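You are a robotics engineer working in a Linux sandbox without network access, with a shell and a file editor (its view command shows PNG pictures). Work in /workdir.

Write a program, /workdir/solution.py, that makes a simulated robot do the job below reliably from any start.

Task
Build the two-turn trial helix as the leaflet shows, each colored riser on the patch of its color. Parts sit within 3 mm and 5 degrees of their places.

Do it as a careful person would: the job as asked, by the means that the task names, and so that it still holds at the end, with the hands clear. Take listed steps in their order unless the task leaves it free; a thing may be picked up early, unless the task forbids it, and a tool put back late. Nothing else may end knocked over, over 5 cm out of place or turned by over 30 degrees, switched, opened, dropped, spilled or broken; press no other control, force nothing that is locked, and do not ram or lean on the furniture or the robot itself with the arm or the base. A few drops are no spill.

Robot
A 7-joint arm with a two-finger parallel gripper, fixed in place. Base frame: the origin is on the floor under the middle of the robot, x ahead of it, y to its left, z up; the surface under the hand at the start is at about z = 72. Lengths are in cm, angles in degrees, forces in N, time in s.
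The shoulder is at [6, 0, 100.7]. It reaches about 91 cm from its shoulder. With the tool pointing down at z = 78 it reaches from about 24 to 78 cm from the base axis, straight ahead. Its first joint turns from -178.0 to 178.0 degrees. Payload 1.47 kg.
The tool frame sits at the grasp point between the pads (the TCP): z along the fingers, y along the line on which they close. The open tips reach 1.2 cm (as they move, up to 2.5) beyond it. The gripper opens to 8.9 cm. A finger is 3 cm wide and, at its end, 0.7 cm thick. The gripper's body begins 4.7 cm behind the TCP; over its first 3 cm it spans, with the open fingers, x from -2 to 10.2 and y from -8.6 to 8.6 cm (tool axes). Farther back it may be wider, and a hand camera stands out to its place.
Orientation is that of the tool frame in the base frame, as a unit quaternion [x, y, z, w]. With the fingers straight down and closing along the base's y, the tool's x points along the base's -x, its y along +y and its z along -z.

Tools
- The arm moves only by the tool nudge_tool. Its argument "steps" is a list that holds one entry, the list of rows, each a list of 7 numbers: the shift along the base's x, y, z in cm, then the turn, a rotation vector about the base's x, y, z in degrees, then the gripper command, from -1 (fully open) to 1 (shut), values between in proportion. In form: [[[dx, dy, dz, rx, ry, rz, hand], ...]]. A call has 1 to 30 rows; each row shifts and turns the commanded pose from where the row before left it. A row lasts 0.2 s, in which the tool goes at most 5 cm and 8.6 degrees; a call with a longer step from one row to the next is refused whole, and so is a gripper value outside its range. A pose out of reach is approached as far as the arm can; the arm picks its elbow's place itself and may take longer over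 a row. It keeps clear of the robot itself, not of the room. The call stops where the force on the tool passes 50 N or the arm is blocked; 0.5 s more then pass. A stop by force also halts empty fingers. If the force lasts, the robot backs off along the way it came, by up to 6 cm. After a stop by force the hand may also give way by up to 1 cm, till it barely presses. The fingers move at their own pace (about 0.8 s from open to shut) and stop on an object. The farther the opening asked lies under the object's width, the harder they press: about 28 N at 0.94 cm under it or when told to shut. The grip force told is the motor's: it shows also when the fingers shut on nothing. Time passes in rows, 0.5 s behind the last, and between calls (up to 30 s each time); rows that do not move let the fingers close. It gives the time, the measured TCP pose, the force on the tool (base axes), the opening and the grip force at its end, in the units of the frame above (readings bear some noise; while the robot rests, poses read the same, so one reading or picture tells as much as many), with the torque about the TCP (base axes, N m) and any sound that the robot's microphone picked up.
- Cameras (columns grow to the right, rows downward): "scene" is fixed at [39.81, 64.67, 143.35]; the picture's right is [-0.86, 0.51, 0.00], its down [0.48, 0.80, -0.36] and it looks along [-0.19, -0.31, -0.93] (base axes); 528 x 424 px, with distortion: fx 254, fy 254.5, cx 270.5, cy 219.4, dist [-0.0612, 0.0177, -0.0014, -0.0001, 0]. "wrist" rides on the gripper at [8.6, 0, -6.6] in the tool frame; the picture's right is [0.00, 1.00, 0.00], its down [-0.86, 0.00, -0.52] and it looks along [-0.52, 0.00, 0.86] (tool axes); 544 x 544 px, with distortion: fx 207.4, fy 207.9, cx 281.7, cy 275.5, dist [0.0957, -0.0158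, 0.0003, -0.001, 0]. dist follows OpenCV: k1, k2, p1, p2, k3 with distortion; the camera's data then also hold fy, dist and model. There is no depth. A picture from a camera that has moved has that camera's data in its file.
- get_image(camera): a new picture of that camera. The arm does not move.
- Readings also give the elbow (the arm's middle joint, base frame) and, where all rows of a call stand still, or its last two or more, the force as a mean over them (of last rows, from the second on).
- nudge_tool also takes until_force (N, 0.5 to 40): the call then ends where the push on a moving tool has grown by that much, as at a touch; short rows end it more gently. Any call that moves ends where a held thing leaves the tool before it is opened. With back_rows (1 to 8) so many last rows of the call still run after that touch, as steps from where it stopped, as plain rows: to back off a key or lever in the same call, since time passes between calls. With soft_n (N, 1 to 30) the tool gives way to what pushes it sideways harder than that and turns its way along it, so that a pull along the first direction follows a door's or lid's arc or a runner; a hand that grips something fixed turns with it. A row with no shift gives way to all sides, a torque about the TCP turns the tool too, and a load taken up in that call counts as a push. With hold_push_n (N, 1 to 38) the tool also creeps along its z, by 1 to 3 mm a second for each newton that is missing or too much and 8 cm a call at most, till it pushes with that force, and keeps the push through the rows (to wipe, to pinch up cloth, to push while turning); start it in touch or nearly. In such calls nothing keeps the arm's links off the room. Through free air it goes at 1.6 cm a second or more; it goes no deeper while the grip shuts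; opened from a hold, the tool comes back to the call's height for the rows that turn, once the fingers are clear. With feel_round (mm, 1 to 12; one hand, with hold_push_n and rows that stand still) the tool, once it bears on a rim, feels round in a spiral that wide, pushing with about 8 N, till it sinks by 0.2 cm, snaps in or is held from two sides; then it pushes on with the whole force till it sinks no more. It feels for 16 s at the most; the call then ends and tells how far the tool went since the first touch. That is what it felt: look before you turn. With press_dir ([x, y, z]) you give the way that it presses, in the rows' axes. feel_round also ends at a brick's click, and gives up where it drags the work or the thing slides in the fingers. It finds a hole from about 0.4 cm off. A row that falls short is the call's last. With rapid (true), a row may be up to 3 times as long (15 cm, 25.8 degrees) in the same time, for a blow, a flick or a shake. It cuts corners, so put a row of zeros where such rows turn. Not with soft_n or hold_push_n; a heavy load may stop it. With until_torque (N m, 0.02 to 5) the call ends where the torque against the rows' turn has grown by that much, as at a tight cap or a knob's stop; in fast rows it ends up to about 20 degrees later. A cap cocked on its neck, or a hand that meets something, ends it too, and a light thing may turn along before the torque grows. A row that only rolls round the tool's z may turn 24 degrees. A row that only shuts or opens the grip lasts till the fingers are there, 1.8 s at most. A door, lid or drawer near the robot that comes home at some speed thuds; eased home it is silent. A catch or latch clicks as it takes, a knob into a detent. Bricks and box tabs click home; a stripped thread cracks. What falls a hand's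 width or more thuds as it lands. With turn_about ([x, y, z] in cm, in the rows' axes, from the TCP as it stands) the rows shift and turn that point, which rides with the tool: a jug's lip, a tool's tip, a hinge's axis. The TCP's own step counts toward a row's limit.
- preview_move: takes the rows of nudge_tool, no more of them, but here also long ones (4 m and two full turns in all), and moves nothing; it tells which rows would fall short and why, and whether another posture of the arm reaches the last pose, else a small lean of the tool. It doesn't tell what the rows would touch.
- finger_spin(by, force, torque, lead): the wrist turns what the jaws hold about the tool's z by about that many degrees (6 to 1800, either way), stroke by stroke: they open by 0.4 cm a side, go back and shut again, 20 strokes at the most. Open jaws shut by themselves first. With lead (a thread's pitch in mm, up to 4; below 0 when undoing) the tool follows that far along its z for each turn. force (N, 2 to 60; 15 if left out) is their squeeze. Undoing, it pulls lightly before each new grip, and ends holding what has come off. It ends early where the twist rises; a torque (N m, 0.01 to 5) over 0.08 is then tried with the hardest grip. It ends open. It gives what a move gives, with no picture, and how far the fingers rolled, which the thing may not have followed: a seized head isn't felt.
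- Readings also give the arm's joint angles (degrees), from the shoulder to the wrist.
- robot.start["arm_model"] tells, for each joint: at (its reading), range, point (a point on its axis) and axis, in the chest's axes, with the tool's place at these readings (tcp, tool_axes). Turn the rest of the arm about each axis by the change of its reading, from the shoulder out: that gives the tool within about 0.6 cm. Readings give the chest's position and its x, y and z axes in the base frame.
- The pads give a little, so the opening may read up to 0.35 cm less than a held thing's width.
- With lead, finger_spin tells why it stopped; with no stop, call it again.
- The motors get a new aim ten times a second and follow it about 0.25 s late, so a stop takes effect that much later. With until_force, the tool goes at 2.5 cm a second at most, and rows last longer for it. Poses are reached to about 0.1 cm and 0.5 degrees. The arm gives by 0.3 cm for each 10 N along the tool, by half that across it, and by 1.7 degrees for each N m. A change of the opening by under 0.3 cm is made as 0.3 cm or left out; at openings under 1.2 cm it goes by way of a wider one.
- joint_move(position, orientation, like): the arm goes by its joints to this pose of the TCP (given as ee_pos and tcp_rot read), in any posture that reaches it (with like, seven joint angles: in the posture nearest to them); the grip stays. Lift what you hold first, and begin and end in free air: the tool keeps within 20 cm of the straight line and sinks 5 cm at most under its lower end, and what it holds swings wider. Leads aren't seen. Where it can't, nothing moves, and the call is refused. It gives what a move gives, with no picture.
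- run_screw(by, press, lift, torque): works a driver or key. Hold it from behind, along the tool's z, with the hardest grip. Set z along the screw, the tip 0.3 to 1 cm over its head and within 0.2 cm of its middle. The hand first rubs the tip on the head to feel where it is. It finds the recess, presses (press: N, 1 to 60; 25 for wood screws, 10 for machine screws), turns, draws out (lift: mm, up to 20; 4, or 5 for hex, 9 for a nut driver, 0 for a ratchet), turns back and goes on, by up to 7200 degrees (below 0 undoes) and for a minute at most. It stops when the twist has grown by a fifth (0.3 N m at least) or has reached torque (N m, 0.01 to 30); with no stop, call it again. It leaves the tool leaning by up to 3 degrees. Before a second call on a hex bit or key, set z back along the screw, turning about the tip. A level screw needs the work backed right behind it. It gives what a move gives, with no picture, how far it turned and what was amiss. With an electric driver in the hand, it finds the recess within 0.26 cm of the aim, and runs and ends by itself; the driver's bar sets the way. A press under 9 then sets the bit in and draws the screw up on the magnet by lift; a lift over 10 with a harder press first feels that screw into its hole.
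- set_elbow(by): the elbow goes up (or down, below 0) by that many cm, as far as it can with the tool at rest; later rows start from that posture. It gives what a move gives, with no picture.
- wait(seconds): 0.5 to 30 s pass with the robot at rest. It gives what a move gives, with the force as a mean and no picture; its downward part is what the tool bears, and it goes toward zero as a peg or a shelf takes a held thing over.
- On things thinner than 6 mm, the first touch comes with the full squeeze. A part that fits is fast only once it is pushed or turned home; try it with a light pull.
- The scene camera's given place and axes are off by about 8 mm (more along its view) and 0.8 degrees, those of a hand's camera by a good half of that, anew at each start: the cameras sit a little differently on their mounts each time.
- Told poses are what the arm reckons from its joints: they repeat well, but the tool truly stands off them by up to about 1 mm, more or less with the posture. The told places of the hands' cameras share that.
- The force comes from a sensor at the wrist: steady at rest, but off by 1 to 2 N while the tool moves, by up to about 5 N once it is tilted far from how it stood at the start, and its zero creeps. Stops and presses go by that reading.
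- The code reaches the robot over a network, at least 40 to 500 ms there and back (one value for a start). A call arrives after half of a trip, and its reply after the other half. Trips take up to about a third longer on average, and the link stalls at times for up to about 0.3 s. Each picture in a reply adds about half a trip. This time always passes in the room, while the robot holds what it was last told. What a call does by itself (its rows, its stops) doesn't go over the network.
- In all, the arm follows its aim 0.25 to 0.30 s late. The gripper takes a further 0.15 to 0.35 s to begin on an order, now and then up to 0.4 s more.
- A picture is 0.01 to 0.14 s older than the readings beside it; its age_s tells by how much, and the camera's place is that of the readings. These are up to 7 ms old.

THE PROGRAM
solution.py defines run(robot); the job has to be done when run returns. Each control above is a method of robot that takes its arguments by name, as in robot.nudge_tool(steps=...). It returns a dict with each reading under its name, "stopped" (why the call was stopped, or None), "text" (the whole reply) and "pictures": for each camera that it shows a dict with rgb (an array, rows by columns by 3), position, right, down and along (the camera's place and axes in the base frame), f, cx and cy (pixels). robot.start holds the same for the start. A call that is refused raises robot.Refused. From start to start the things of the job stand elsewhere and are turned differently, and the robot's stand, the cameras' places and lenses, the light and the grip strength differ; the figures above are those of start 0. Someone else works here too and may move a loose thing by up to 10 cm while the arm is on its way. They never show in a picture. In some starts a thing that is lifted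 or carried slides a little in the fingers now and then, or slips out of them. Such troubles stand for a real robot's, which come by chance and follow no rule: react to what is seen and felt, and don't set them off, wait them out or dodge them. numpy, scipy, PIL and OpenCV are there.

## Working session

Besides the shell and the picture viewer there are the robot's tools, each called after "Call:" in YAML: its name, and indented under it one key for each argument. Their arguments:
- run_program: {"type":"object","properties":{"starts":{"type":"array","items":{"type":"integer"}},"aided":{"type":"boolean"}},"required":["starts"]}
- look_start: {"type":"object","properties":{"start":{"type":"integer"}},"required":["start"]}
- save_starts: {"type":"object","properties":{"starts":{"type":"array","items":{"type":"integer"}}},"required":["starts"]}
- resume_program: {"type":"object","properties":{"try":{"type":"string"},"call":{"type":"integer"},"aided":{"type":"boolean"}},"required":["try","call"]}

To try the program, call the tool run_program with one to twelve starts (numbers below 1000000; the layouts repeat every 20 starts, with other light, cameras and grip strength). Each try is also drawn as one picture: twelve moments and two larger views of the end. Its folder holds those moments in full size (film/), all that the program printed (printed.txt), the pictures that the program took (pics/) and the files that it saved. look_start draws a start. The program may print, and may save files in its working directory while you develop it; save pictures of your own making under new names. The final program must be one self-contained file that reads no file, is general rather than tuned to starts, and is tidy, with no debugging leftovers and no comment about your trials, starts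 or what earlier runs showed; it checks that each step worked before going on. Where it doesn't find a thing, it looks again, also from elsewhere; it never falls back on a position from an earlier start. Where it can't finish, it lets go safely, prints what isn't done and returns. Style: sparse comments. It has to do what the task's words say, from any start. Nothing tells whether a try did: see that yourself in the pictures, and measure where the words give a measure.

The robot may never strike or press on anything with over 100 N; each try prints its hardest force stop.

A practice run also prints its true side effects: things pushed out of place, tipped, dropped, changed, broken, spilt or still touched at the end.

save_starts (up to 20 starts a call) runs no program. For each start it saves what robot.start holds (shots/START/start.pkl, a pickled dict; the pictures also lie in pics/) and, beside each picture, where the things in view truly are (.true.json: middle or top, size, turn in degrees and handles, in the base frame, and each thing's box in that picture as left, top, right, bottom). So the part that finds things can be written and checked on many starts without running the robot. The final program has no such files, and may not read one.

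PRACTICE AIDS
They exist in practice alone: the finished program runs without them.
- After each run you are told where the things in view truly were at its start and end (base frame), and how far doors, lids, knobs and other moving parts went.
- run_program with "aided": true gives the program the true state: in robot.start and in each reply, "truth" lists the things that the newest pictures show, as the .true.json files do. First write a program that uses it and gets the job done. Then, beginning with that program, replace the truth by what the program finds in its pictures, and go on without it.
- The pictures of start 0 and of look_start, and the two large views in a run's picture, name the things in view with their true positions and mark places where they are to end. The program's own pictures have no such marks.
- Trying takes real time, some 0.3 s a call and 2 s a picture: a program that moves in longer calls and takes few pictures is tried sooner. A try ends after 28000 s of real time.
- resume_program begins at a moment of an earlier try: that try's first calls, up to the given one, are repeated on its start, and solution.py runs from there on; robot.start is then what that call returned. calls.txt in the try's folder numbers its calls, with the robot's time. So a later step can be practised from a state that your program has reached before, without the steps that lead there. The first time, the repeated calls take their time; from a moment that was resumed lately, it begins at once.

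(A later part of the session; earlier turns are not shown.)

```bash
cd /workdir && cat src/e_bench.py src/d_holds.py
```

```text
# ---------------------------------------------------------------- what is on the table

SHAPES = [ARC, *RISERS, ARCH, BUMPER, FEEDER]
VIEWING_HAND = Solids.join([hand_solids(FULL_OPENING), CAMERA_SOLIDS]).skin(2.0)


class Bench:
    """Keeps track of the board, the racks and the parts."""

    def __init__(self, arm):
        self.arm, self.board, self.parts, self.slots = arm, None, [], []
        self.table, self.not_found = pose(z=TABLE_Z), 0

    @property
    def centre(self):
        """The frame in the middle between the racks."""
        slots = inv(self.table) @ np.array(self.slots or [self.table @ pose(x=13)])
        return self.table @ pose(x=slots[:, 0, 3].mean(), yaw=heading(slots).mean())

    def loose(self, shape=None):
        return [p for p in self.parts if p.step is None and shape in (None, p.shape)]

    def built(self):
        return [p for p in self.parts if p.step is not None]

    def open_steps(self):
        return sorted(set(range(len(STEPS))) - {p.step for p in self.built()})

    def missing(self, shape=None):
        return sum(shape in (None, s) for s, _ in STEPS) - sum(shape in (None, p.shape) for p in self.parts)

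    def solids(self, *without):
        return Solids.join([p.solids for p in self.parts if p not in without])

    def obstacles(self, *without):
        fixed = [Solids.box((-150, 150), (-150, 150), (-3, 0)).moved(self.table)]
        if self.board is not None:
            fixed += [BOARD.solids.moved(self.board), LEAFLET.moved(self.centre)]
        return Solids.join([*fixed, self.solids(*without), *[RACK_SLOT.moved(T) for T in self.slots]])

    def surroundings(self, *without):
        return Solids.join([self.obstacles(*without), WALLS.moved(self.centre)])

    def look_from(self, tool, least=LEAST_DISTANCE):
        self.arm.asked, obstacles = FULL_OPENING, self.obstacles()
        tool = within_reach(self.arm.off_walls(tool, VIEWING_HAND), least)
        self.arm.travel(within_reach(above(tool, VIEWING_HAND, obstacles.widened(1.0), 1.0), least), obstacles)
        return self.arm.look()

    def look_down(self, x, y, turn=0.0, height=19.0, tilt=8.0):
        """A picture with the camera over a point of the table's frame."""
        tool = self.table @ pose(x, y, height, turn + 180) @ DOWN @ pose(pitch=tilt) @ pose(x=-8.6)
        with contextlib.suppress(Setback):
            return self.look_from(tool, 30)
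        self.arm.back_off()
        return self.arm.look()

    def set_table(self, board):
        """The table's frame: under the board's middle, x along its edge that leads away from the robot."""
        away = np.degrees(np.arctan2(board[1, 3], board[0, 3]))
        yaw = away + (heading(board) - away) % 90 - 45
        self.table = pose(*board[:2, 3], board[2, 3] - BOARD_THICKNESS, yaw)

    def look_at_board(self):
        return [self.look_down(2, 0, -90, 14, 0), self.look_down(0, 0, 90, 14, 25),
                self.look_down(4, 0, 0, 12, 15), self.look_down(6, 4, 0, 20, -10)]

    def find_board(self, views):
        """Finds the board, and gives the pictures that show it from near."""
        level = TABLE_Z + BOARD_THICKNESS
        for turn in (90, -90, 0, None):
            frame = pose(*self.arm.at[:2, 3], level)
            for rough in itertools.islice(propose(BOARD, views, frame, (60, 60)), 1):
                self.set_table(rough)
                near = self.look_at_board()
                for guess in itertools.islice(propose(BOARD, near, pose(*rough[:3, 3]), (12, 12)), 1):
                    if self.calibrate(guess, near):
                        return near
            if turn is not None:
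                self.table = pose(z=TABLE_Z, yaw=azimuth(self.arm.at))
                views = [*views, self.look_down(48, 0, turn, 32, 0)]
        raise Impasse("the baseboard was not found")

    def calibrate(self, guess, views):
        """Fits the board together with how the wrist camera truly sits on its mount."""
        def place(x, view):
            return view.camera @ inv(twist(x[6:])) @ inv(view.camera) @ guess @ twist(x[:6])

        spread = (1, 1, 0.5, 0.3, 0.3, 3, 0.5, 0.5, 0.5, 0.7, 0.7, 0.7)
        x, score, _ = fit(BOARD.edges, views, place, spread, lambda T, view: Solids(), 0, (14, 10, 7))
        if score > FOUND:
            self.board = levelled(guess @ twist(x[:6]))
            self.set_table(self.board)
            self.arm.room = self.centre
            self.arm.mount_error = self.arm.mount_error @ twist(x[6:])
            for view in views:
                view.camera = view.camera @ twist(x[6:])
        return score > FOUND

    def fit_board(self, views, point, motion=np.eye(4), looseness=1):
        """How far the board has moved with what is built on it, by the edges around a point."""
        members = [Part(BOARD, self.board), *self.built()]
        edges = np.concatenate([moved_edges(p.at, p.shape.edges) for p in members])
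        edges = edges[np.linalg.norm(edges[:, :2] - point[:2], axis=1) < 22]
        pivot = pose(*point)
        blockers = Solids.join([self.solids(*members), self.solids(*self.loose()).moved(motion)]).grown(-0.03)

        def place(x, view=None):
            return motion @ pivot @ twist(x) @ inv(pivot)

        spread = (0.2 * looseness, 0.2 * looseness, 0.1, 0.03, 0.03, 0.5 * looseness)
        x, score, count = fit(edges, views, place, spread, lambda T, view: blockers, 8 + 4 * looseness)
        return Sighting(levelled(place(x) @ self.board) @ inv(self.board), score, count)

    def align(self, views, point):
        """Follows the board, which slides a little when it is pushed; False if it isn't near its place."""
        found = self.fit_board(views, point)
        if found.score < FOUND:
            found = best(found, self.fit_board(views, point, looseness=4))
        if found.score > GONE:
            self.shift(found.at)
        return found.score > GONE

    def shift(self, motion):
        self.board = motion @ self.board
        for part in self.built():
            part.at = motion @ part.at

    def relocate(self):
        """Looks for the board again within a hand's width of its place."""
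        views, point = self.look_at_board(), self.board[:3, 3]
        motions = [pose(x, y) for x, y in itertools.product(np.arange(-10, 11, 2.5), repeat=2) if np.hypot(x, y) < 11]
        motions += [T @ inv(self.board) for T in itertools.islice(propose(BOARD, views, pose(*point), (12, 12)), 1)]
        found = best(*(self.fit_board(views[:2], point, motion, 5) for motion in motions))
        if found.score > GONE:
            self.shift(found.at)
            self.align(views, self.board[:3, 3])

    def discover(self, shape, views):
        """Adds the missing parts of a shape that the views show standing upright."""
        rest = 1.1 if shape is ARC else BOARD_THICKNESS if shape in RISERS else 0.4
        guesses = propose(shape, views, self.table @ pose(-2, 0, rest), (28, 58))
        fresh = (guess for guess in guesses if self.solids().clearance(Part(shape, guess).middle[None]) > 0.4)
        for guess in itertools.islice(fresh, self.missing(shape) + 18):
            near = best_views(views, carry(guess, (0, 0, shape.top)), 4)
            if near and self.missing(shape):
                found = settle(shape, guess, near, self.solids().near(guess[:3, 3], 15))
                if found.score > FOUND and found.count > 70 and not taken(shape, found.at, self.obstacles()):
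                    self.parts.append(Part(shape, found.at))

    def find_slots(self):
        """A rack holds four arcs in a row; an arc that lies elsewhere has left the nearest of the empty slots."""
        def away(places, distance):
            return [T for T in places if all(gap(T, slot) > distance for slot in self.slots)]

        arcs, self.slots = [levelled(p.at) for p in self.loose(ARC)], []
        for A, B in itertools.permutations(arcs, 2):
            x, y, _ = (inv(A) @ B)[:3, 3]
            if abs(y) < 1 and abs(abs(x) - RACK_PITCH) < 1 and away([A], 3):
                self.slots.append(raised(A, self.table[2, 3] + 1.2 - A[2, 3]))
        while len(self.slots) < len(arcs):
            short = [T for T in self.slots if sum(gap(T, slot) < 4 * RACK_PITCH for slot in self.slots) < 4]
            empty = away([T @ pose(x=side * RACK_PITCH) for T in short for side in (-1, 1)], 3)
            pairs = list(itertools.product(empty, away(arcs, 1.2)))
            if not pairs:
                break
            self.slots.append(min(pairs, key=lambda pair: gap(*pair))[0])
        self.arm.room = self.centre

    def look_over(self, ahead=0, spacing=20):
        points = [(-9, 0), (-9, -1), (-9, -2), *[(11, k) for k in range(-2, 3)], (-9, 2), (-9, 1)]
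        return [self.look_down(x + ahead, k * spacing, tilt=14 + 0.7 * x) for x, k in points]

    def survey(self, views):
        for shape in filter(self.missing, SHAPES):
            self.discover(shape, views)
            self.find_slots()

    def recognise(self, views, frame):
        """Adds the missing parts that lie around the frame in any attitude."""
        for shape in SHAPES:
            while self.missing(shape):
                known = self.obstacles().near(frame[:3, 3], 36)
                found = best_attitude(shape, sweep(shape, views, known, frame, 16), views, known)
                if found.score < 0.58 or found.count < 150:
                    break
                self.parts.append(Part(shape, found.at, strayed=True))
                for number in self.open_steps():
                    self.adopt(self.parts[-1], number)

    def adopt(self, part, number):
        """Counts a part as built if it sits in a step's place."""
        shape, home = STEPS[number]
        for turn in shape.turns if shape is part.shape else ():
            off = inv(self.board @ home @ turn) @ part.at
            if np.linalg.norm(off[:3, 3]) < 0.3 and max(lean(off), abs(heading(off))) < 4.5:
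                part.at, part.step, part.home = raised(levelled(part.at), -off[2, 3]), number, home @ turn
        return part.step == number

    def review(self, views, parts):
        """Forgets those of the parts that the views don't show in their places, and gives them."""
        gone = []
        for part in parts:
            near, others = best_views(views, part.middle, 3), self.solids(part)
            distance = min((np.linalg.norm(part.middle - view.camera[:3, 3]) for view in near), default=99)
            if distance < 28:
                found = track(part.shape, part.at, near, others, (0.15, 0.15, 0.05, 0.7, 0.7, 1.5), 8)
                score = found.score * tint(part.shape, found.at, near, others)
                if found.count > 0.3 * len(near) * len(part.shape.edges):
                    if score < (GONE if part.step is None else FOUND):
                        gone.append(part)
                    elif score > 0.7 and distance < 21 and part.step is None:
                        part.at = found.at
        self.parts = [p for p in self.parts if p not in gone]
        return gone

    def search(self, point):
        """Looks around a point for the missing parts, and for those that they may have knocked out of place."""
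        x, y, _ = carry(inv(self.table), point)
        views = [self.look_down(min(x + dx, 18), np.clip(y + dy, -45, 45), tilt=np.clip(16 - 2 * dx, 0, 32))
                 for dx, dy in ((0, 0), (-8, -6), (2, -10), (10, 0), (2, 10), (-8, 6))]
        if np.hypot(x, y) < 26:
            self.align(views, self.board[:3, 3])
        self.recognise(views, self.table @ pose(x, y))
        gone = self.review(views, self.parts)
        if gone:
            self.recognise(views, self.table @ pose(x, y))
        for part in gone:
            if part.step in self.open_steps() and self.missing(part.shape):
                self.parts.append(part)
        return gone

    def hunt(self, point, wanted, rows=(-16, 4), spacing=22):
        """Searches around a point and then farther and farther from it, as long as wanted() holds."""
        places = carry(self.centre, [(x, y, 0) for x in rows for y in range(-44, 47, spacing)])
        for place in [point, *sorted(places, key=lambda place: np.linalg.norm(place - point))]:
            self.search(place)
            if not wanted():
                break
        self.not_found = self.missing()

    def rests(self, part):
        """Free places for a part: for each attitude its cost, its pose on a level frame, frames and their costs."""
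        shape, cell, centre = part.shape, 0.5, self.centre
        helix = [s.solids.moved(self.board @ home) for s, home in STEPS]
        solids = Solids.join([self.obstacles(part), *helix])
        xs, ys = np.meshgrid(np.arange(-23, 14, cell), np.arange(-52, 52, cell), indexing="ij")
        points = carry(centre, np.stack([xs, ys, 0 * xs], -1))
        points[..., 2] = heights = np.array([solids.tops(row) for row in points], np.float32)

        def price(at):
            out, way = (np.linalg.norm((at - other)[..., :2], axis=-1) for other in (SHOULDER, part.middle))
            return np.maximum(0, np.abs(out - 46) - 10) * 0.3 + way / 40 + 10 * ((way < 7) & (lean(part.at) < 45))

        prices = price(points) + 0.25 * np.maximum(0, -14 - xs)
        for span, weight in ((4.5, 0.6), (8, 0.25), (12, 0.1)):
            prices += weight * (maximum_filter(heights, int(2 * span / cell)) - heights)
        rests = []
        for penalty, turn in ATTITUDES[:1] if shape is ARC else ATTITUDES:
            attitude, places, costs = shape.grounded(turn), [], []
            for yaw in range(0, 360, 30):
                outline, skin = np.zeros((49, 49), np.uint8), carry(pose(yaw=yaw) @ attitude, shape.skin)
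                outline[tuple(np.round(skin[:, :2].T / cell + 24).astype(int))] = 1
                outline = cv2.dilate(outline, np.ones((5, 5)))
                flat = cv2.dilate(heights, outline, borderValue=999) - cv2.erode(heights, outline) < 0.05
                for _ in range(4):
                    if flat.any():
                        k = np.unravel_index(np.where(flat, prices, np.inf).argmin(), flat.shape)
                        places.append(pose(*points[k], heading(centre) + yaw))
                        costs.append(prices[k])
                        flat &= np.linalg.norm(points - points[k], axis=2) > 9
            for slot in self.slots if shape is ARC else ():
                if Part(ARC, slot).under(self.solids(part).widened(0.8)) == 0:
                    places.append(slot @ inv(attitude))
                    costs.append(price(slot[:3, 3]))
            if places:
                rests.append((penalty, attitude, np.array(places), np.array(costs)))
        return rests


# ---------------------------------------------------------------- ways to hold a part and to move it

PLAYS = [(0, 1.1), (0.2, 0.56)]
TILTS = range(-48, 49, 8)
PAD = np.array([(x, 0, -z) for x in np.linspace(-1.35, 1.35, 10) for z in np.arange(0.15, 2.4, 0.3)])

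# The ways that a part can lie, each with a cost for how far that is from upright.
ATTITUDES = [(0, pose()), (14, pose(roll=90)), (14, pose(roll=-90)), (18, pose(pitch=90)), (18, pose(pitch=-90)),
             (30, pose(roll=180))]


class Move:
    """A hold, and where it brings the part: let go at `target`, the part comes to lie at `rest`."""

    def __init__(self, cost, tool, width, target, rest=None):
        self.cost, self.tool, self.width, self.target, self.rest = cost, tool, width, target, rest


def tipped(flip, slant, tilt, depth):
    """The fingertips' pose in a frame on a part's face, in which z leaves the face and the pads close along y."""
    beyond = depth - 0.25 + 2.05 * np.sin(np.radians(abs(slant)))
    return pose(z=-0.25, yaw=flip) @ DOWN @ pose(roll=slant) @ pose(pitch=tilt) @ pose(z=beyond)


def arc_holds():
    """Holds across an arc's deck, down to a pinch with the pads' corners over a rail."""
    for flip, tilt in itertools.product((0, 180), TILTS):
        corner = 0.25 + (0.6 - 1.5 * np.sin(np.radians(abs(tilt)))) / np.cos(np.radians(tilt))
        for shallow, depth in [(0, 1.2), (0.4, 0.9), (1.8, 0.6)] + [(2.2, corner)] * (abs(tilt) > 10):
            pad = carry(tipped(flip, 0, tilt, depth), PAD)
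            centred = pose(x=-pad[np.abs(pad[:, 2] + 0.25) < 0.3, 0].mean())
            for slant in (0, -7, 7, -14, 14):
                tips = centred @ tipped(flip, slant, tilt, depth)
                for angle in range(-40, 41, 5):
                    spot = pose(*on_arc(RADIUS - 0.05, angle), yaw=angle + 90)
                    yield shallow + abs(slant) / 7 + abs(angle) / 10, spot @ tips, 4.1


def block_holds(shape):
    """Holds from all six sides of a riser, an arch or a block, where both pads bear well."""
    depths = [(0, 1.05), (0.4, 0.8), (1.5, 0.55)] if shape.size < 3 else [(0, 1.8), (0.3, 1.3), (0.6, 0.9)]
    ways = [(shallow, tipped(flip, 0, tilt, depth)) for flip in (0, 180) for tilt in TILTS for shallow, depth in depths]
    pads = np.array([carry(tips, PAD) for _, tips in ways]).reshape(-1, 3)
    for (_, face), quarter in itertools.product(ATTITUDES, (0, 90)):
        frame = pose(z=shape.half[2]) @ face @ pose(yaw=quarter)
        along, across, out = np.abs(shape.half @ frame[:3, :3])
        spans = [(2.5 * (across > 3), 0, 2 * across)] + [(3, -3, 1.3), (3, 3, 1.3)] * bool(shape is ARCH and across > 3)
        for x in np.linspace(-1, 1, 7) * max(along - 0.6, min(along + 0.35, 2.0)):
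            for cost, y, width in spans:
                spot = frame @ pose(x, y, out)
                bearing = [shape.solids.distances(carry(spot, pads + (0, side * (width / 2 - 0.2), 0))) < 0
                           for side in (-1, 1)]
                for (shallow, tips), area in zip(ways, 0.09 * np.reshape(bearing, (2, len(ways), -1)).sum(2).min(0)):
                    if area > 0.5:
                        yield cost + shallow + abs(x) / min(along, 2) + 2 * max(0, 1.2 - area), spot @ tips, width


@functools.cache
def holds(shape):
    """All holds of a shape as costs, tool poses in its frame and widths; the plainer ones cost less."""
    costs, tips, widths = zip(*(arc_holds() if shape is ARC else block_holds(shape)))
    tools = np.array(tips)
    tools[:, :3, 3] -= tip_reach(widths)[:, None] * tools[:, :3, 2]
    return np.array(costs), tools, widths


def doubt(part, move):
    """Makes the holds that are like one that failed dearer."""
    tools = holds(part.shape)[1]
    offsets = ((tools - move.tool)[:, :3] ** 2).sum(1)
    part.doubts = part.doubts + 3 * np.exp(-offsets @ (3, 3, 3, 0.2)) + 1.5 * np.exp(-offsets @ (0, 0, 3, 0.1))


@functools.cache
def hand_points(width, play):
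    hand = hand_solids(width + play).moved(pose(z=tip_reach(width) - tip_reach(width + play)))
    tips = np.arange(len(hand.frames)) < 4
    return hand.only(tips).skin(0.55), Solids.join([hand.only(~tips), CAMERA_SOLIDS]).skin(1.1)


def lean_cost(angle):
    return np.where(angle < 57, angle / 30 + (angle / 34) ** 2, np.inf)


def strain(tools):
    """The cost of tool poses for the arm, infinite out of reach."""
    reach, roll = np.maximum(stretch(tools), stretch(raised(tools, 4))), np.abs(wrist_roll(tools))
    angle = lean(tools @ DOWN)
    cost = lean_cost(angle) + np.maximum(0, reach - 62) * 0.7 + np.maximum(0, roll + angle / 3 - 150) * 0.08
    cost += np.maximum(0, LEAST_DISTANCE + 5 - distance_out(tools)) * 0.2 + roll * 0.001
    return np.where((reach > LONGEST_STRETCH) | (distance_out(tools) < LEAST_DISTANCE), np.inf, cost)


def crowding(tool, width, obstacles):
    """The cost of the room that the opened hand has there, infinite with none, and the opening for it."""
    wrist = carry(tool, WRIST_POINTS)
    if obstacles.near(wrist.mean(0), 13).clearance(wrist) < 0:
        return np.inf, width + PLAYS[0][1]
    obstacles, choices = obstacles.near(tool[:3, 3], 16), []
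    for cost, play in PLAYS:
        tips, body = (carry(tool, points) for points in hand_points(width, play))
        room = obstacles.near(tips.mean(0), 7).clearance(tips)
        if room > 0.08:
            room = min(room, obstacles.clearance(body) - 0.1)
        if room > 0.08 and obstacles.hide(backed(tool, 300)[:3, 3], np.vstack([tips, body])[::3]).any():
            room = 0
        choices.append((np.inf if room <= 0.08 else cost + 30 * max(0.0, 0.45 - room) ** 2, width + play))
        if room > 0.4:
            break
    return min(choices)


def taking_costs(part):
    costs, tools, _ = holds(part.shape)
    return costs + part.doubts + strain(part.at @ tools)


def moving_costs(part, goal):
    """What each hold costs the arm where the part is and at its goal, for each turn of the part there."""
    tools = holds(part.shape)[1]
    return taking_costs(part) + np.array([strain(goal @ turn @ tools) for turn in part.shape.turns])


def room_at(part, obstacles):
    """A function that tells the crowding of each hold at the part."""
    _, tools, widths = holds(part.shape)
    around = Solids.join([obstacles.near(part.middle, 36), part.solids])
    return functools.cache(lambda h: crowding(part.at @ tools[h], widths[h], around)[0])


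def direct_move(part, goal, obstacles):
    """The best move that takes a part straight to a goal, or None."""
    _, tools, widths = holds(part.shape)
    costs, room, chosen = moving_costs(part, goal), room_at(part, obstacles), None
    for t, h in zip(*np.unravel_index(np.argsort(costs, axis=None), costs.shape)):
        limit, target = chosen.cost if chosen else np.inf, goal @ part.shape.turns[t]
        if costs[t, h] >= limit:
            break
        if costs[t, h] + room(h) < limit:
            cost = costs[t, h] + room(h) + crowding(target @ tools[h], widths[h], obstacles)[0]
            if cost < limit:
                chosen = Move(cost, tools[h], widths[h], target)
    return chosen


def letting_go(shape, attitude, tool, width, slack):
    """The pose in which to let a part go so that it tips by `slack` into an attitude, and how far it falls."""
    axis = unit(np.cross((attitude @ tool)[:3, 2], UNDER))
    released = shape.grounded(twist([0, 0, 0, *axis * slack]) @ attitude)
    fall = max(0.0, 0.5 - carry(released @ tool, np.vstack(hand_points(width, PLAYS[0][1])))[:, 2].min())
    return raised(released, fall), fall


def stopover(part, rests, obstacles):
    """The best move that sets a part down, nearer to upright if it can, or None."""
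    shape = part.shape
    _, tools, widths = holds(shape)
    taking, room, options, chosen = taking_costs(part), room_at(part, obstacles), [], None
    for number, (penalty, attitude, _, prices) in enumerate(rests):
        half, angles = np.abs(attitude[:3, :3] @ shape.half), lean(attitude @ tools @ DOWN)
        steadiness = 0 if shape is ARC else np.degrees(np.arctan2(half[:2].min(), half[2]))
        for slack in (s for s in (0, 12, 22) if s <= 0.6 * steadiness):
            costs = taking + penalty + (slack / 15) ** 2
            bounds = costs + lean_cost(np.abs(angles - slack)) + prices.min()
            options += [(bounds[h], costs[h], h, slack, number) for h in np.flatnonzero(np.isfinite(bounds))]
    for bound, cost, h, slack, number in sorted(options):
        _, attitude, places, prices = rests[number]
        limit = chosen.cost - 0.7 if chosen else np.inf
        if bound >= limit:
            break
        if bound + room(h) >= limit:
            continue
        released, fall = letting_go(shape, attitude, tools[h], widths[h], slack)
        costs = cost + room(h) + 2 * fall + prices + strain(places @ released @ tools[h])
        for k in np.argsort(costs)[:8] if fall < 1.2 else ():
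            if costs[k] < limit:
                total = costs[k] + crowding(places[k] @ released @ tools[h], widths[h], obstacles)[0]
                if total < limit:
                    limit = total
                    chosen = Move(total, tools[h], widths[h], places[k] @ released, places[k] @ attitude)
    return chosen
```

```bash
cd /workdir && cat src/a_geometry.py
```

```text
"""Builds the two-turn trial helix.

Every part is found and followed by fitting its edges to the wrist camera's pictures, also while it is
in the fingers. Lengths are in cm, angles in degrees, poses are 4 x 4 matrices in the base frame.
"""
import collections
import contextlib
import functools
import itertools

import cv2
import numpy as np
from scipy.ndimage import gaussian_filter1d, maximum_filter
from scipy.optimize import linear_sum_assignment
from scipy.spatial.transform import Rotation

TABLE_Z = 72.0
BOARD_THICKNESS = 0.9
RADIUS = 12.0
RISE = 1.1
ARCH_HEIGHT = 4.4
RISER_HEIGHTS = {"red": 1.4, "yellow": 2.5, "green": 3.6, "blue": 4.7}
BLOCK = (1.9, 0.9, 1.6)
LONG_PIN, SHORT_PIN = 1.4, 0.8
FULL_OPENING = 8.87

# Colours as log(red / green), log(blue / green) and the spread of each.
CHROMA = {
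    "red": (1.02, -0.18, 0.22, 0.2), "yellow": (0.22, -1.3, 0.2, 0.4), "green": (-0.5, -0.5, 0.2, 0.2),
    "blue": (-0.3, 0.43, 0.2, 0.2), "orange": (0.7, -0.7, 0.2, 0.27), "wood": (0.2, -0.37, 0.13, 0.15),
    "white": (0.07, -0.1, 0.12, 0.12), "black": (0.04, -0.06, 0.14, 0.16),
    "brass": (0.23, -0.55, 0.15, 0.2),
}


# ---------------------------------------------------------------- poses and solids

def pose(x=0.0, y=0.0, z=0.0, yaw=0.0, pitch=0.0, roll=0.0):
    T = np.eye(4)
    T[:3, :3] = Rotation.from_euler("xyz", [roll, pitch, yaw], degrees=True).as_matrix()
    T[:3, 3] = x, y, z
    return T


def twist(v):
    T = np.eye(4)
    T[:3, :3] = cv2.Rodrigues(np.radians(v[3:6]))[0]
    T[:3, 3] = v[:3]
    return T


def inv(T):
    return np.linalg.inv(T)


def carry(T, points):
    return np.asarray(points, float) @ T[:3, :3].T + T[:3, 3]


def raised(T, dz):
    return pose(z=dz) @ T


def heading(T):
    return np.degrees(np.arctan2(T[..., 1, 0], T[..., 0, 0]))


def levelled(T):
    return pose(*T[:3, 3], yaw=heading(T))


def lean(T):
    return np.degrees(np.arccos(np.clip(T[..., 2, 2], -1, 1)))


def turn_between(A, B):
    return Rotation.from_matrix(B[:3, :3] @ A[:3, :3].T).as_rotvec(degrees=True)


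def gap(A, B):
    return np.linalg.norm(A[:3, 3] - B[:3, 3])


def close(A, B, distance, angle):
    return gap(A, B) < distance and np.linalg.norm(turn_between(A, B)) < angle


def wrap(angle):
    return (angle + 180.0) % 360.0 - 180.0


def unit(v):
    return v / np.maximum(np.linalg.norm(v, axis=-1, keepdims=True), 1e-9)


DOWN = pose(pitch=180)


class Solids:
    """A set of oriented boxes."""

    def __init__(self, frames=(), halves=()):
        self.frames = np.reshape(frames, (-1, 4, 4))
        self.halves = np.reshape(halves, (-1, 3))

    @staticmethod
    def box(xs, ys, zs):
        low, high = np.sort([xs, ys, zs]).T
        return Solids(pose(*(low + high) / 2), (high - low) / 2)

    @staticmethod
    def join(sets):
        sets = [Solids(), *sets]
        return Solids(np.concatenate([s.frames for s in sets]), np.concatenate([s.halves for s in sets]))

    def moved(self, T):
        return Solids(T @ self.frames, self.halves)

    def grown(self, margin):
        return Solids(self.frames, self.halves + margin)

    def widened(self, margin):
        return self.grown(margin * np.linalg.norm(self.frames[:, :2, :3], axis=1))

    def only(self, chosen):
        return Solids(self.frames[chosen], self.halves[chosen])

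    def near(self, point, distance):
        outside = np.maximum(np.abs(self.local(np.array([point]))[:, 0]) - self.halves, 0)
        return self.only(np.linalg.norm(outside, axis=1) < distance)

    def extents(self):
        return (np.abs(self.frames[:, :3, :3]) * self.halves[:, None]).sum(2)

    def local(self, points):
        return (points[None] - self.frames[:, None, :3, 3]) @ self.frames[:, :3, :3]

    def skin(self, spacing):
        points = []
        for T, half in zip(self.frames, self.halves):
            axes = [np.linspace(-h, h, int(2 * h / spacing) + 2) for h in half]
            grid = np.stack(np.meshgrid(*axes), -1).reshape(-1, 3)
            points.append(carry(T, grid[(np.abs(grid) > half - 1e-6).any(1)]))
        return np.concatenate(points)

    def faces(self, spacing):
        """Points on the outer faces, and their normals."""
        points, normals = [], []
        for T, half, axis, side in ((T, half, axis, side) for T, half in zip(self.frames, self.halves)
                                    for axis in range(3) for side in (-1, 1)):
            counts = np.round(2 * half / spacing).astype(int)
            axes = [(2 * np.arange(n) + 1 - n) * h / max(n, 1) for h, n in zip(half, counts)]
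            axes[axis] = [side * (half[axis] + 0.05)]
            points.append(carry(T, np.stack(np.meshgrid(*axes), -1).reshape(-1, 3)))
            normals.append(np.tile(side * T[:3, axis], (len(points[-1]), 1)))
        points, normals = np.concatenate(points), np.concatenate(normals)
        outer = self.distances(points) > 0.02
        return points[outer], normals[outer]

    def distances(self, points):
        return (np.abs(self.local(points)) - self.halves[:, None]).max(2).min(0, initial=np.inf)

    def clearance(self, points):
        return self.distances(points).min()

    def crossings(self, start, step):
        """Where lines, given in the boxes' own axes, enter and leave them."""
        a, b = ((side * self.halves[:, None] - start) / (step + 1e-9) for side in (-1, 1))
        return np.minimum(a, b).max(2), np.maximum(a, b).min(2)

    def tops(self, points):
        """The height of the highest face over or under each point."""
        enter, leave = self.crossings(self.local(points * (1, 1, 0)), self.frames[:, None, 2, :3])
        return np.where(enter < leave, leave, -np.inf).max(0, initial=-np.inf)

    def hide(self, eye, points):
        if not len(self.frames) or not len(points):
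            return np.zeros(len(points), bool)
        middle = points.mean(0)
        line, spread = middle - eye, np.linalg.norm(points - middle, axis=1).max()
        offsets = self.frames[:, :3, 3] - eye
        aside = offsets - np.clip(offsets @ line / (line @ line), 0, 1)[:, None] * line
        boxes = self.only(np.linalg.norm(aside, axis=1) < spread + np.linalg.norm(self.halves, axis=1))
        start = boxes.local(eye[None])
        enter, leave = boxes.crossings(start, boxes.local(points) - start)
        return ((enter < leave) & (enter < 1) & (leave > 0)).any(0)


def tip_reach(opening):
    """How far the fingertips stand beyond the TCP."""
    return np.interp(opening, [0, 2.2, 3.6, 4.5, 5.3, 6.7, 8.87], [2.44, 2.51, 2.44, 2.35, 2.24, 1.93, 1.21])


def hand_solids(opening):
    tip, pad = tip_reach(opening), opening / 2
    sections = [(1.5, 0.72, 0, 0.7), (1.5, 1.5, 0.7, 4.0), (1.7, 2.6, 4.0, 5.2), (1.9, 4.2, 5.2, 9.0)]
    boxes = [Solids.box((-wide, wide), (side * pad, side * (pad + thick)), (tip - top, tip - foot))
             for wide, thick, foot, top in sections for side in (-1, 1)]
    return Solids.join(boxes + [Solids.box((-3.3, 3.3), (-5.0, 5.0), (-9.0, -5.2))])


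CAMERA_SOLIDS = Solids.join([Solids.box((6.0, 10.6), (-2.5, 2.5), (-9.0, -4.7)),
                             Solids.box((-9.0, -3.3), (-3.0, 3.0), (-12.0, -8.0))])
WRIST_POINTS = Solids.box((-5, 5), (-5, 5), (-30, -9)).skin(6)


# ---------------------------------------------------------------- the parts' shapes

UP, UNDER = (0, 0, 1), (0, 0, -1)
PLAIN, BRIGHT_LEFT, WOOD_LEFT = range(3)


def segment(a, b, face=UP, other=None, kind=PLAIN, spacing=0.4):
    """Edge samples as rows of point, tangent, two face normals and the edge's kind."""
    a, b = np.array(a, float), np.array(b, float)
    length = np.linalg.norm(b - a)
    along = np.linspace(0.25, length - 0.25, max(2, int(length / spacing)))
    return np.array([[*(a + unit(b - a) * s), *unit(b - a), *face, *(other or face), kind] for s in along])


def ring(centre, bright_inside=False, count=12, face=UP):
    """The rim of a hole or a screw head."""
    turn = face[2] if bright_inside else -face[2]
    angles = np.arange(count) * 2 * np.pi / count
    return np.array([[*(np.array(centre) + [0.34 * c, 0.34 * s, 0]), -s * turn, c * turn, 0, *face, *face,
                      BRIGHT_LEFT] for c, s in zip(np.cos(angles), np.sin(angles))])


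def box_edges(x, y, height, spacing=0.4):
    edges = []
    for s in (-1, 1):
        for z, face in ((height, UP), (0, UNDER)):
            edges.append(segment((-x, s * y, z), (x, s * y, z), face, (0, s, 0), spacing=spacing))
            edges.append(segment((s * x, -y, z), (s * x, y, z), face, (s, 0, 0), spacing=spacing))
        for t in (-1, 1):
            edges.append(segment((s * x, t * y, 0), (s * x, t * y, height), (s, 0, 0), (0, t, 0), spacing=spacing))
    return np.concatenate(edges)


def moved_edges(T, edges):
    turned = [edges[:, i:i + 3] @ T[:3, :3].T for i in (3, 6, 9)]
    return np.hstack([carry(T, edges[:, :3]), *turned, edges[:, 12:]])


def rectangle_print(x, y, centre=np.eye(4)):
    """What a rectangle looks like from above: 1 on it, -1 around it."""
    def weights(points):
        outside = (np.abs(carry(inv(centre), points)[..., :2]) - (x, y)).max(-1)
        return (outside < 0) * 1.0 - ((outside > 0.15) & (outside < 1.0))
    return weights


class Shape:
    """A part's model. Its origin lies under its middle; `top` is the height of its upper face there."""

    def __init__(self, name, edges, solids, top, prints, holes=(), pin=LONG_PIN, symmetric=True):
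        self.name, self.solids, self.top, self.prints = name, solids, top, prints
        self.edges = np.concatenate([edges, *[ring(hole, face=UNDER) for hole in holes]])
        self.holes, self.pin = np.array(holes, float), pin
        self.turns = [np.eye(4), pose(yaw=180)] if symmetric else [np.eye(4)]
        self.skin, self.faces = solids.skin(0.7), solids.faces(0.7)
        self.size = np.linalg.norm(self.skin[:, :2], axis=1).max()
        self.centre = pose(*(edges[:, :3].min(0) + edges[:, :3].max(0)) / 2)
        self.half = np.array([*np.abs(self.skin[:, :2]).max(0), top / 2])

    def grounded(self, turn):
        """The part's pose when it is turned so and stands on the origin."""
        points = carry(turn, self.skin)
        low, high = points.min(0), points.max(0)
        return pose(*-(low + high)[:2] / 2, -low[2]) @ turn


def pin_solids(height):
    places = [(0, -1, LONG_PIN), (0, 1, LONG_PIN), (-3, 0, SHORT_PIN), (3, 0, SHORT_PIN)]
    return [Solids.box((x - 0.3, x + 0.3), (y - 0.3, y + 0.3), (height, height + h)) for x, y, h in places]


def riser_shape(colour):
    h = RISER_HEIGHTS[colour]
    solids = Solids.join([Solids.box((-3.65, 3.65), (-2, 2), (0, h))] + pin_solids(h))
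    return Shape(colour + " riser", box_edges(3.65, 2, h), solids, h, [(colour, rectangle_print(3.65, 2))],
                 [(-3, 0, 0), (3, 0, 0)], SHORT_PIN)


def arch_shape():
    h, under, leg = ARCH_HEIGHT, ARCH_HEIGHT - 0.6, 2.35
    outer = box_edges(3.65, 2, h)
    edges = [outer[(outer[:, 2] > 0.1) | (np.abs(outer[:, 0]) > leg + 0.2)]]
    for s, t in itertools.product((-1, 1), repeat=2):
        edges.append(segment((0, t * 2, under), (s * leg, t * 2, under), (0, t, 0), UNDER))
        edges.append(segment((s * leg, t * 2, 0), (s * leg, t * 2, under), (0, t, 0), (-s, 0, 0)))
        edges.append(segment((s * leg, 0, 0), (s * leg, t * 2, 0), (-s, 0, 0), UNDER))
    boxes = [Solids.box((s * leg, s * 3.65), (-2, 2), (0, h)) for s in (-1, 1)]
    solids = Solids.join(boxes + [Solids.box((-3.65, 3.65), (-2, 2), (under, h))] + pin_solids(h))
    return Shape("arch riser", np.concatenate(edges), solids, h, [("white", rectangle_print(3.65, 2))],
                 [(-3, 0, 0), (3, 0, 0)], SHORT_PIN)


def block_shape(name, colour, marks, mark_print):
    (x, y, h), glare = BLOCK, 0.016
    outline = moved_edges(pose(z=glare), box_edges(x, y - glare, h - 2 * glare, 0.25))
    edges = np.concatenate([outline, ring((0, 0, h)), *marks])
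    prints = [(colour, rectangle_print(x, y)), mark_print]
    return Shape(name, edges, Solids.box((-x, x), (-y, y), (0, h)), h, prints, [(0, 0, 0)])


def screw_heads():
    return [ring((s * 1.15, 0, BLOCK[2] + 0.22), True) for s in (-1, 1)]


def screw_print(points):
    x, y = np.abs(points[..., 0]), np.abs(points[..., 1])
    off = np.hypot(x - 1.15, y)
    return (off < 0.4) * 1.0 - ((off > 0.6) & (x < 1.7) & (y < 0.8))


def stripes():
    _, y, h = BLOCK
    corners = [(-y, 0), (-y, h), (y, h), (y, 0)]
    faces = [(0, -1, 0), UP, (0, 1, 0)]
    edges = []
    for x, way in ((-1.46, -1), (-0.84, 1), (0.84, -1), (1.46, 1)):
        for face, a, b in zip(faces, corners, corners[1:]):
            edges.append(segment(*[(x, *a), (x, *b)][::way], face, kind=BRIGHT_LEFT, spacing=0.3))
    return edges


def stripe_print(points):
    x, y = np.abs(points[..., 0]), np.abs(points[..., 1])
    return (y < 0.9) * ((np.abs(x - 1.15) < 0.32) * 1.0 - (x < 0.6))


def on_arc(radius, angle, below=0.0):
    """A point of an arc's deck; the angle counts from its middle toward its high end."""
    a = np.radians(angle)
    return np.array([radius * np.cos(a) - RADIUS, radius * np.sin(a), 1.55 + RISE * angle / 90 - below])


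def arc_shape():
    hole_radius, hole_angle, end = np.hypot(RADIUS, 1), 45 - np.degrees(np.arctan2(1, RADIUS)), 44.75
    edges = []
    for radius, way in ((10.16, 1), (11.54, -1), (12.46, 1), (13.84, -1)):
        for angle in np.linspace(-43, 43, 30):
            if abs(radius - RADIUS) > 1 or abs(abs(angle) - hole_angle) > 2.5:
                tangent = unit(on_arc(radius, angle + way) - on_arc(radius, angle - way))
                edges.append([[*on_arc(radius, angle), *tangent, *UP, *UP, WOOD_LEFT]])
    boxes = []
    for s in (-1, 1):
        edges.append(ring(on_arc(hole_radius, s * hole_angle), count=20))
        edges.append(segment(on_arc(10, s * end), on_arc(14, s * end), spacing=0.3))
        foot = pose(*on_arc(RADIUS, s * 39.5)[:2], RISE * (s > 0), yaw=s * 39.5)
        boxes.append(Solids.box((-2, 2), (-1.1, 1.1), (0, 0.6)).moved(foot))
        sole = [(*on_arc(r, s * a)[:2], foot[2, 3]) for r, a in ((10, 34), (14, 34), (14, end), (10, end), (10, 34))]
        edges += [segment(a, b, UNDER) for a, b in itertools.pairwise(sole)]
    for radius, angle in itertools.product((10, 14), np.linspace(-32, 32, 24)):
        tangent = unit(on_arc(radius, angle + 1) - on_arc(radius, angle - 1))
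        edges.append([[*on_arc(radius, angle, 0.5), *tangent, *UNDER, *UNDER, PLAIN]])
    for angle in np.arange(-40, 41, 10):
        deck = pose(*on_arc(RADIUS, angle), yaw=angle, roll=3.3)
        boxes.append(Solids.box((-2, 2), (-1.1, 1.1), (-0.5, 0)).moved(deck))

    def weights(points):
        across = np.abs(np.hypot(points[..., 0] + RADIUS, points[..., 1]) - RADIUS)
        inside = np.abs(np.arctan2(points[..., 1], points[..., 0] + RADIUS)) < np.radians(end)
        return inside * ((across < 0.46) * 1.0 - ((across > 0.6) & (across < 1.75)))

    holes = [(*on_arc(hole_radius, s * hole_angle)[:2], RISE * (s > 0)) for s in (-1, 1)]
    return Shape("roadbed arc", np.concatenate(edges), Solids.join(boxes), 1.55, [("wood", weights)], holes,
                 symmetric=False)


def station(quarter, z=0.0):
    """A place on the helix in the board's frame, counted in quarter turns from the red patch."""
    return pose(yaw=90 * quarter) @ pose(RADIUS, 0, z)


def board_shape():
    def outline(x, y):
        corners = [(x, y, 0), (-x, y, 0), (-x, -y, 0), (x, -y, 0), (x, y, 0)]
        return [segment(a, b, spacing=0.6) for a, b in itertools.pairwise(corners)]

    edges = [moved_edges(station(k), side) for k in range(4) for side in outline(4.09, 2.39)]
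    edges += [moved_edges(pose(yaw=45), side[::2]) for side in outline(14.44, 14.44)]
    boxes = [Solids.box((-14.5, 14.5), (-14.5, 14.5), (-3, 0)).moved(pose(yaw=45))]
    boxes += [Solids.box((x - 0.3, x + 0.3), (-0.3, 0.3), (0, SHORT_PIN)).moved(station(k))
              for k in range(4) for x in (-3, 3)]
    prints = [(colour, rectangle_print(4.1, 2.4, station(k))) for k, colour in enumerate(RISER_HEIGHTS)]
    return Shape("baseboard", np.concatenate(edges), Solids.join(boxes), 0.0, prints, symmetric=False)


BOARD, ARC, ARCH = board_shape(), arc_shape(), arch_shape()
RISERS = [riser_shape(colour) for colour in RISER_HEIGHTS]
FEEDER = block_shape("feeder terminal", "black", screw_heads(), ("brass", screw_print))
BUMPER = block_shape("track bumper", "orange", stripes(), ("white", stripe_print))

RACK_PITCH = 6.12
RACK_SLOT = Solids.join([Solids.box((-14.2, 2.3), (-12.2, 12.2), (-2, -0.6)),
                         *[Solids.box((-5.4, 2.2), ys, (-2, top))
                           for ys, top in (((-10, -6), 0), ((-3.65, -2.95), 0.85), ((6, 10), RISE))]])

# The leaflet's stand and the bench's two ends, seen from the middle between the racks.
WALL_DISTANCE = 57.0
LEAFLET = Solids.box((0, 25), (-33, 33), (4, 34)).moved(pose(15.5, pitch=27))
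WALLS = Solids.join([Solids.box((-60, 60), (side * WALL_DISTANCE, side * 120), (0, 80)) for side in (-1, 1)])


def leaflet_steps():
    """The parts in the leaflet's order, each with its place in the board's frame."""
    def level(n):
        return RISER_HEIGHTS["red"] + RISE * n

    def arcs(*numbers):
        return [(ARC, station(n + 0.5, level(n))) for n in numbers]

    def arches(*numbers):
        return [(ARCH, station(n, level(n) - ARCH_HEIGHT)) for n in numbers]

    return [*[(riser, station(n)) for n, riser in enumerate(RISERS)], *arcs(0, 1, 2),
            (FEEDER, station(0, level(0)) @ pose(y=-1)), *arches(4), *arcs(3), *arches(5, 6, 7), *arcs(4, 5, 6),
            *arches(8), *arcs(7), (BUMPER, station(8, level(8)) @ pose(y=1))]


STEPS = leaflet_steps()


class Part:
    """A part that has been seen. Once built in, it has its `step` and its `home` in the board's frame."""

    def __init__(self, shape, at, strayed=False):
        self.shape, self.at, self.strayed = shape, at, strayed
        self.step = self.home = None
        self.doubts = 0.0

    @property
    def solids(self):
        return self.shape.solids.moved(self.at)

    @property
    def middle(self):
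        return carry(self.at, (0, 0, self.shape.top))

    def under(self, solids):
        """The share of the part that has some of the solids over it."""
        points = carry(self.at, self.shape.faces[0])
        return (solids.near(self.middle, self.shape.size + 12).grown(-0.12).tops(points) > points[:, 2]).mean()
```

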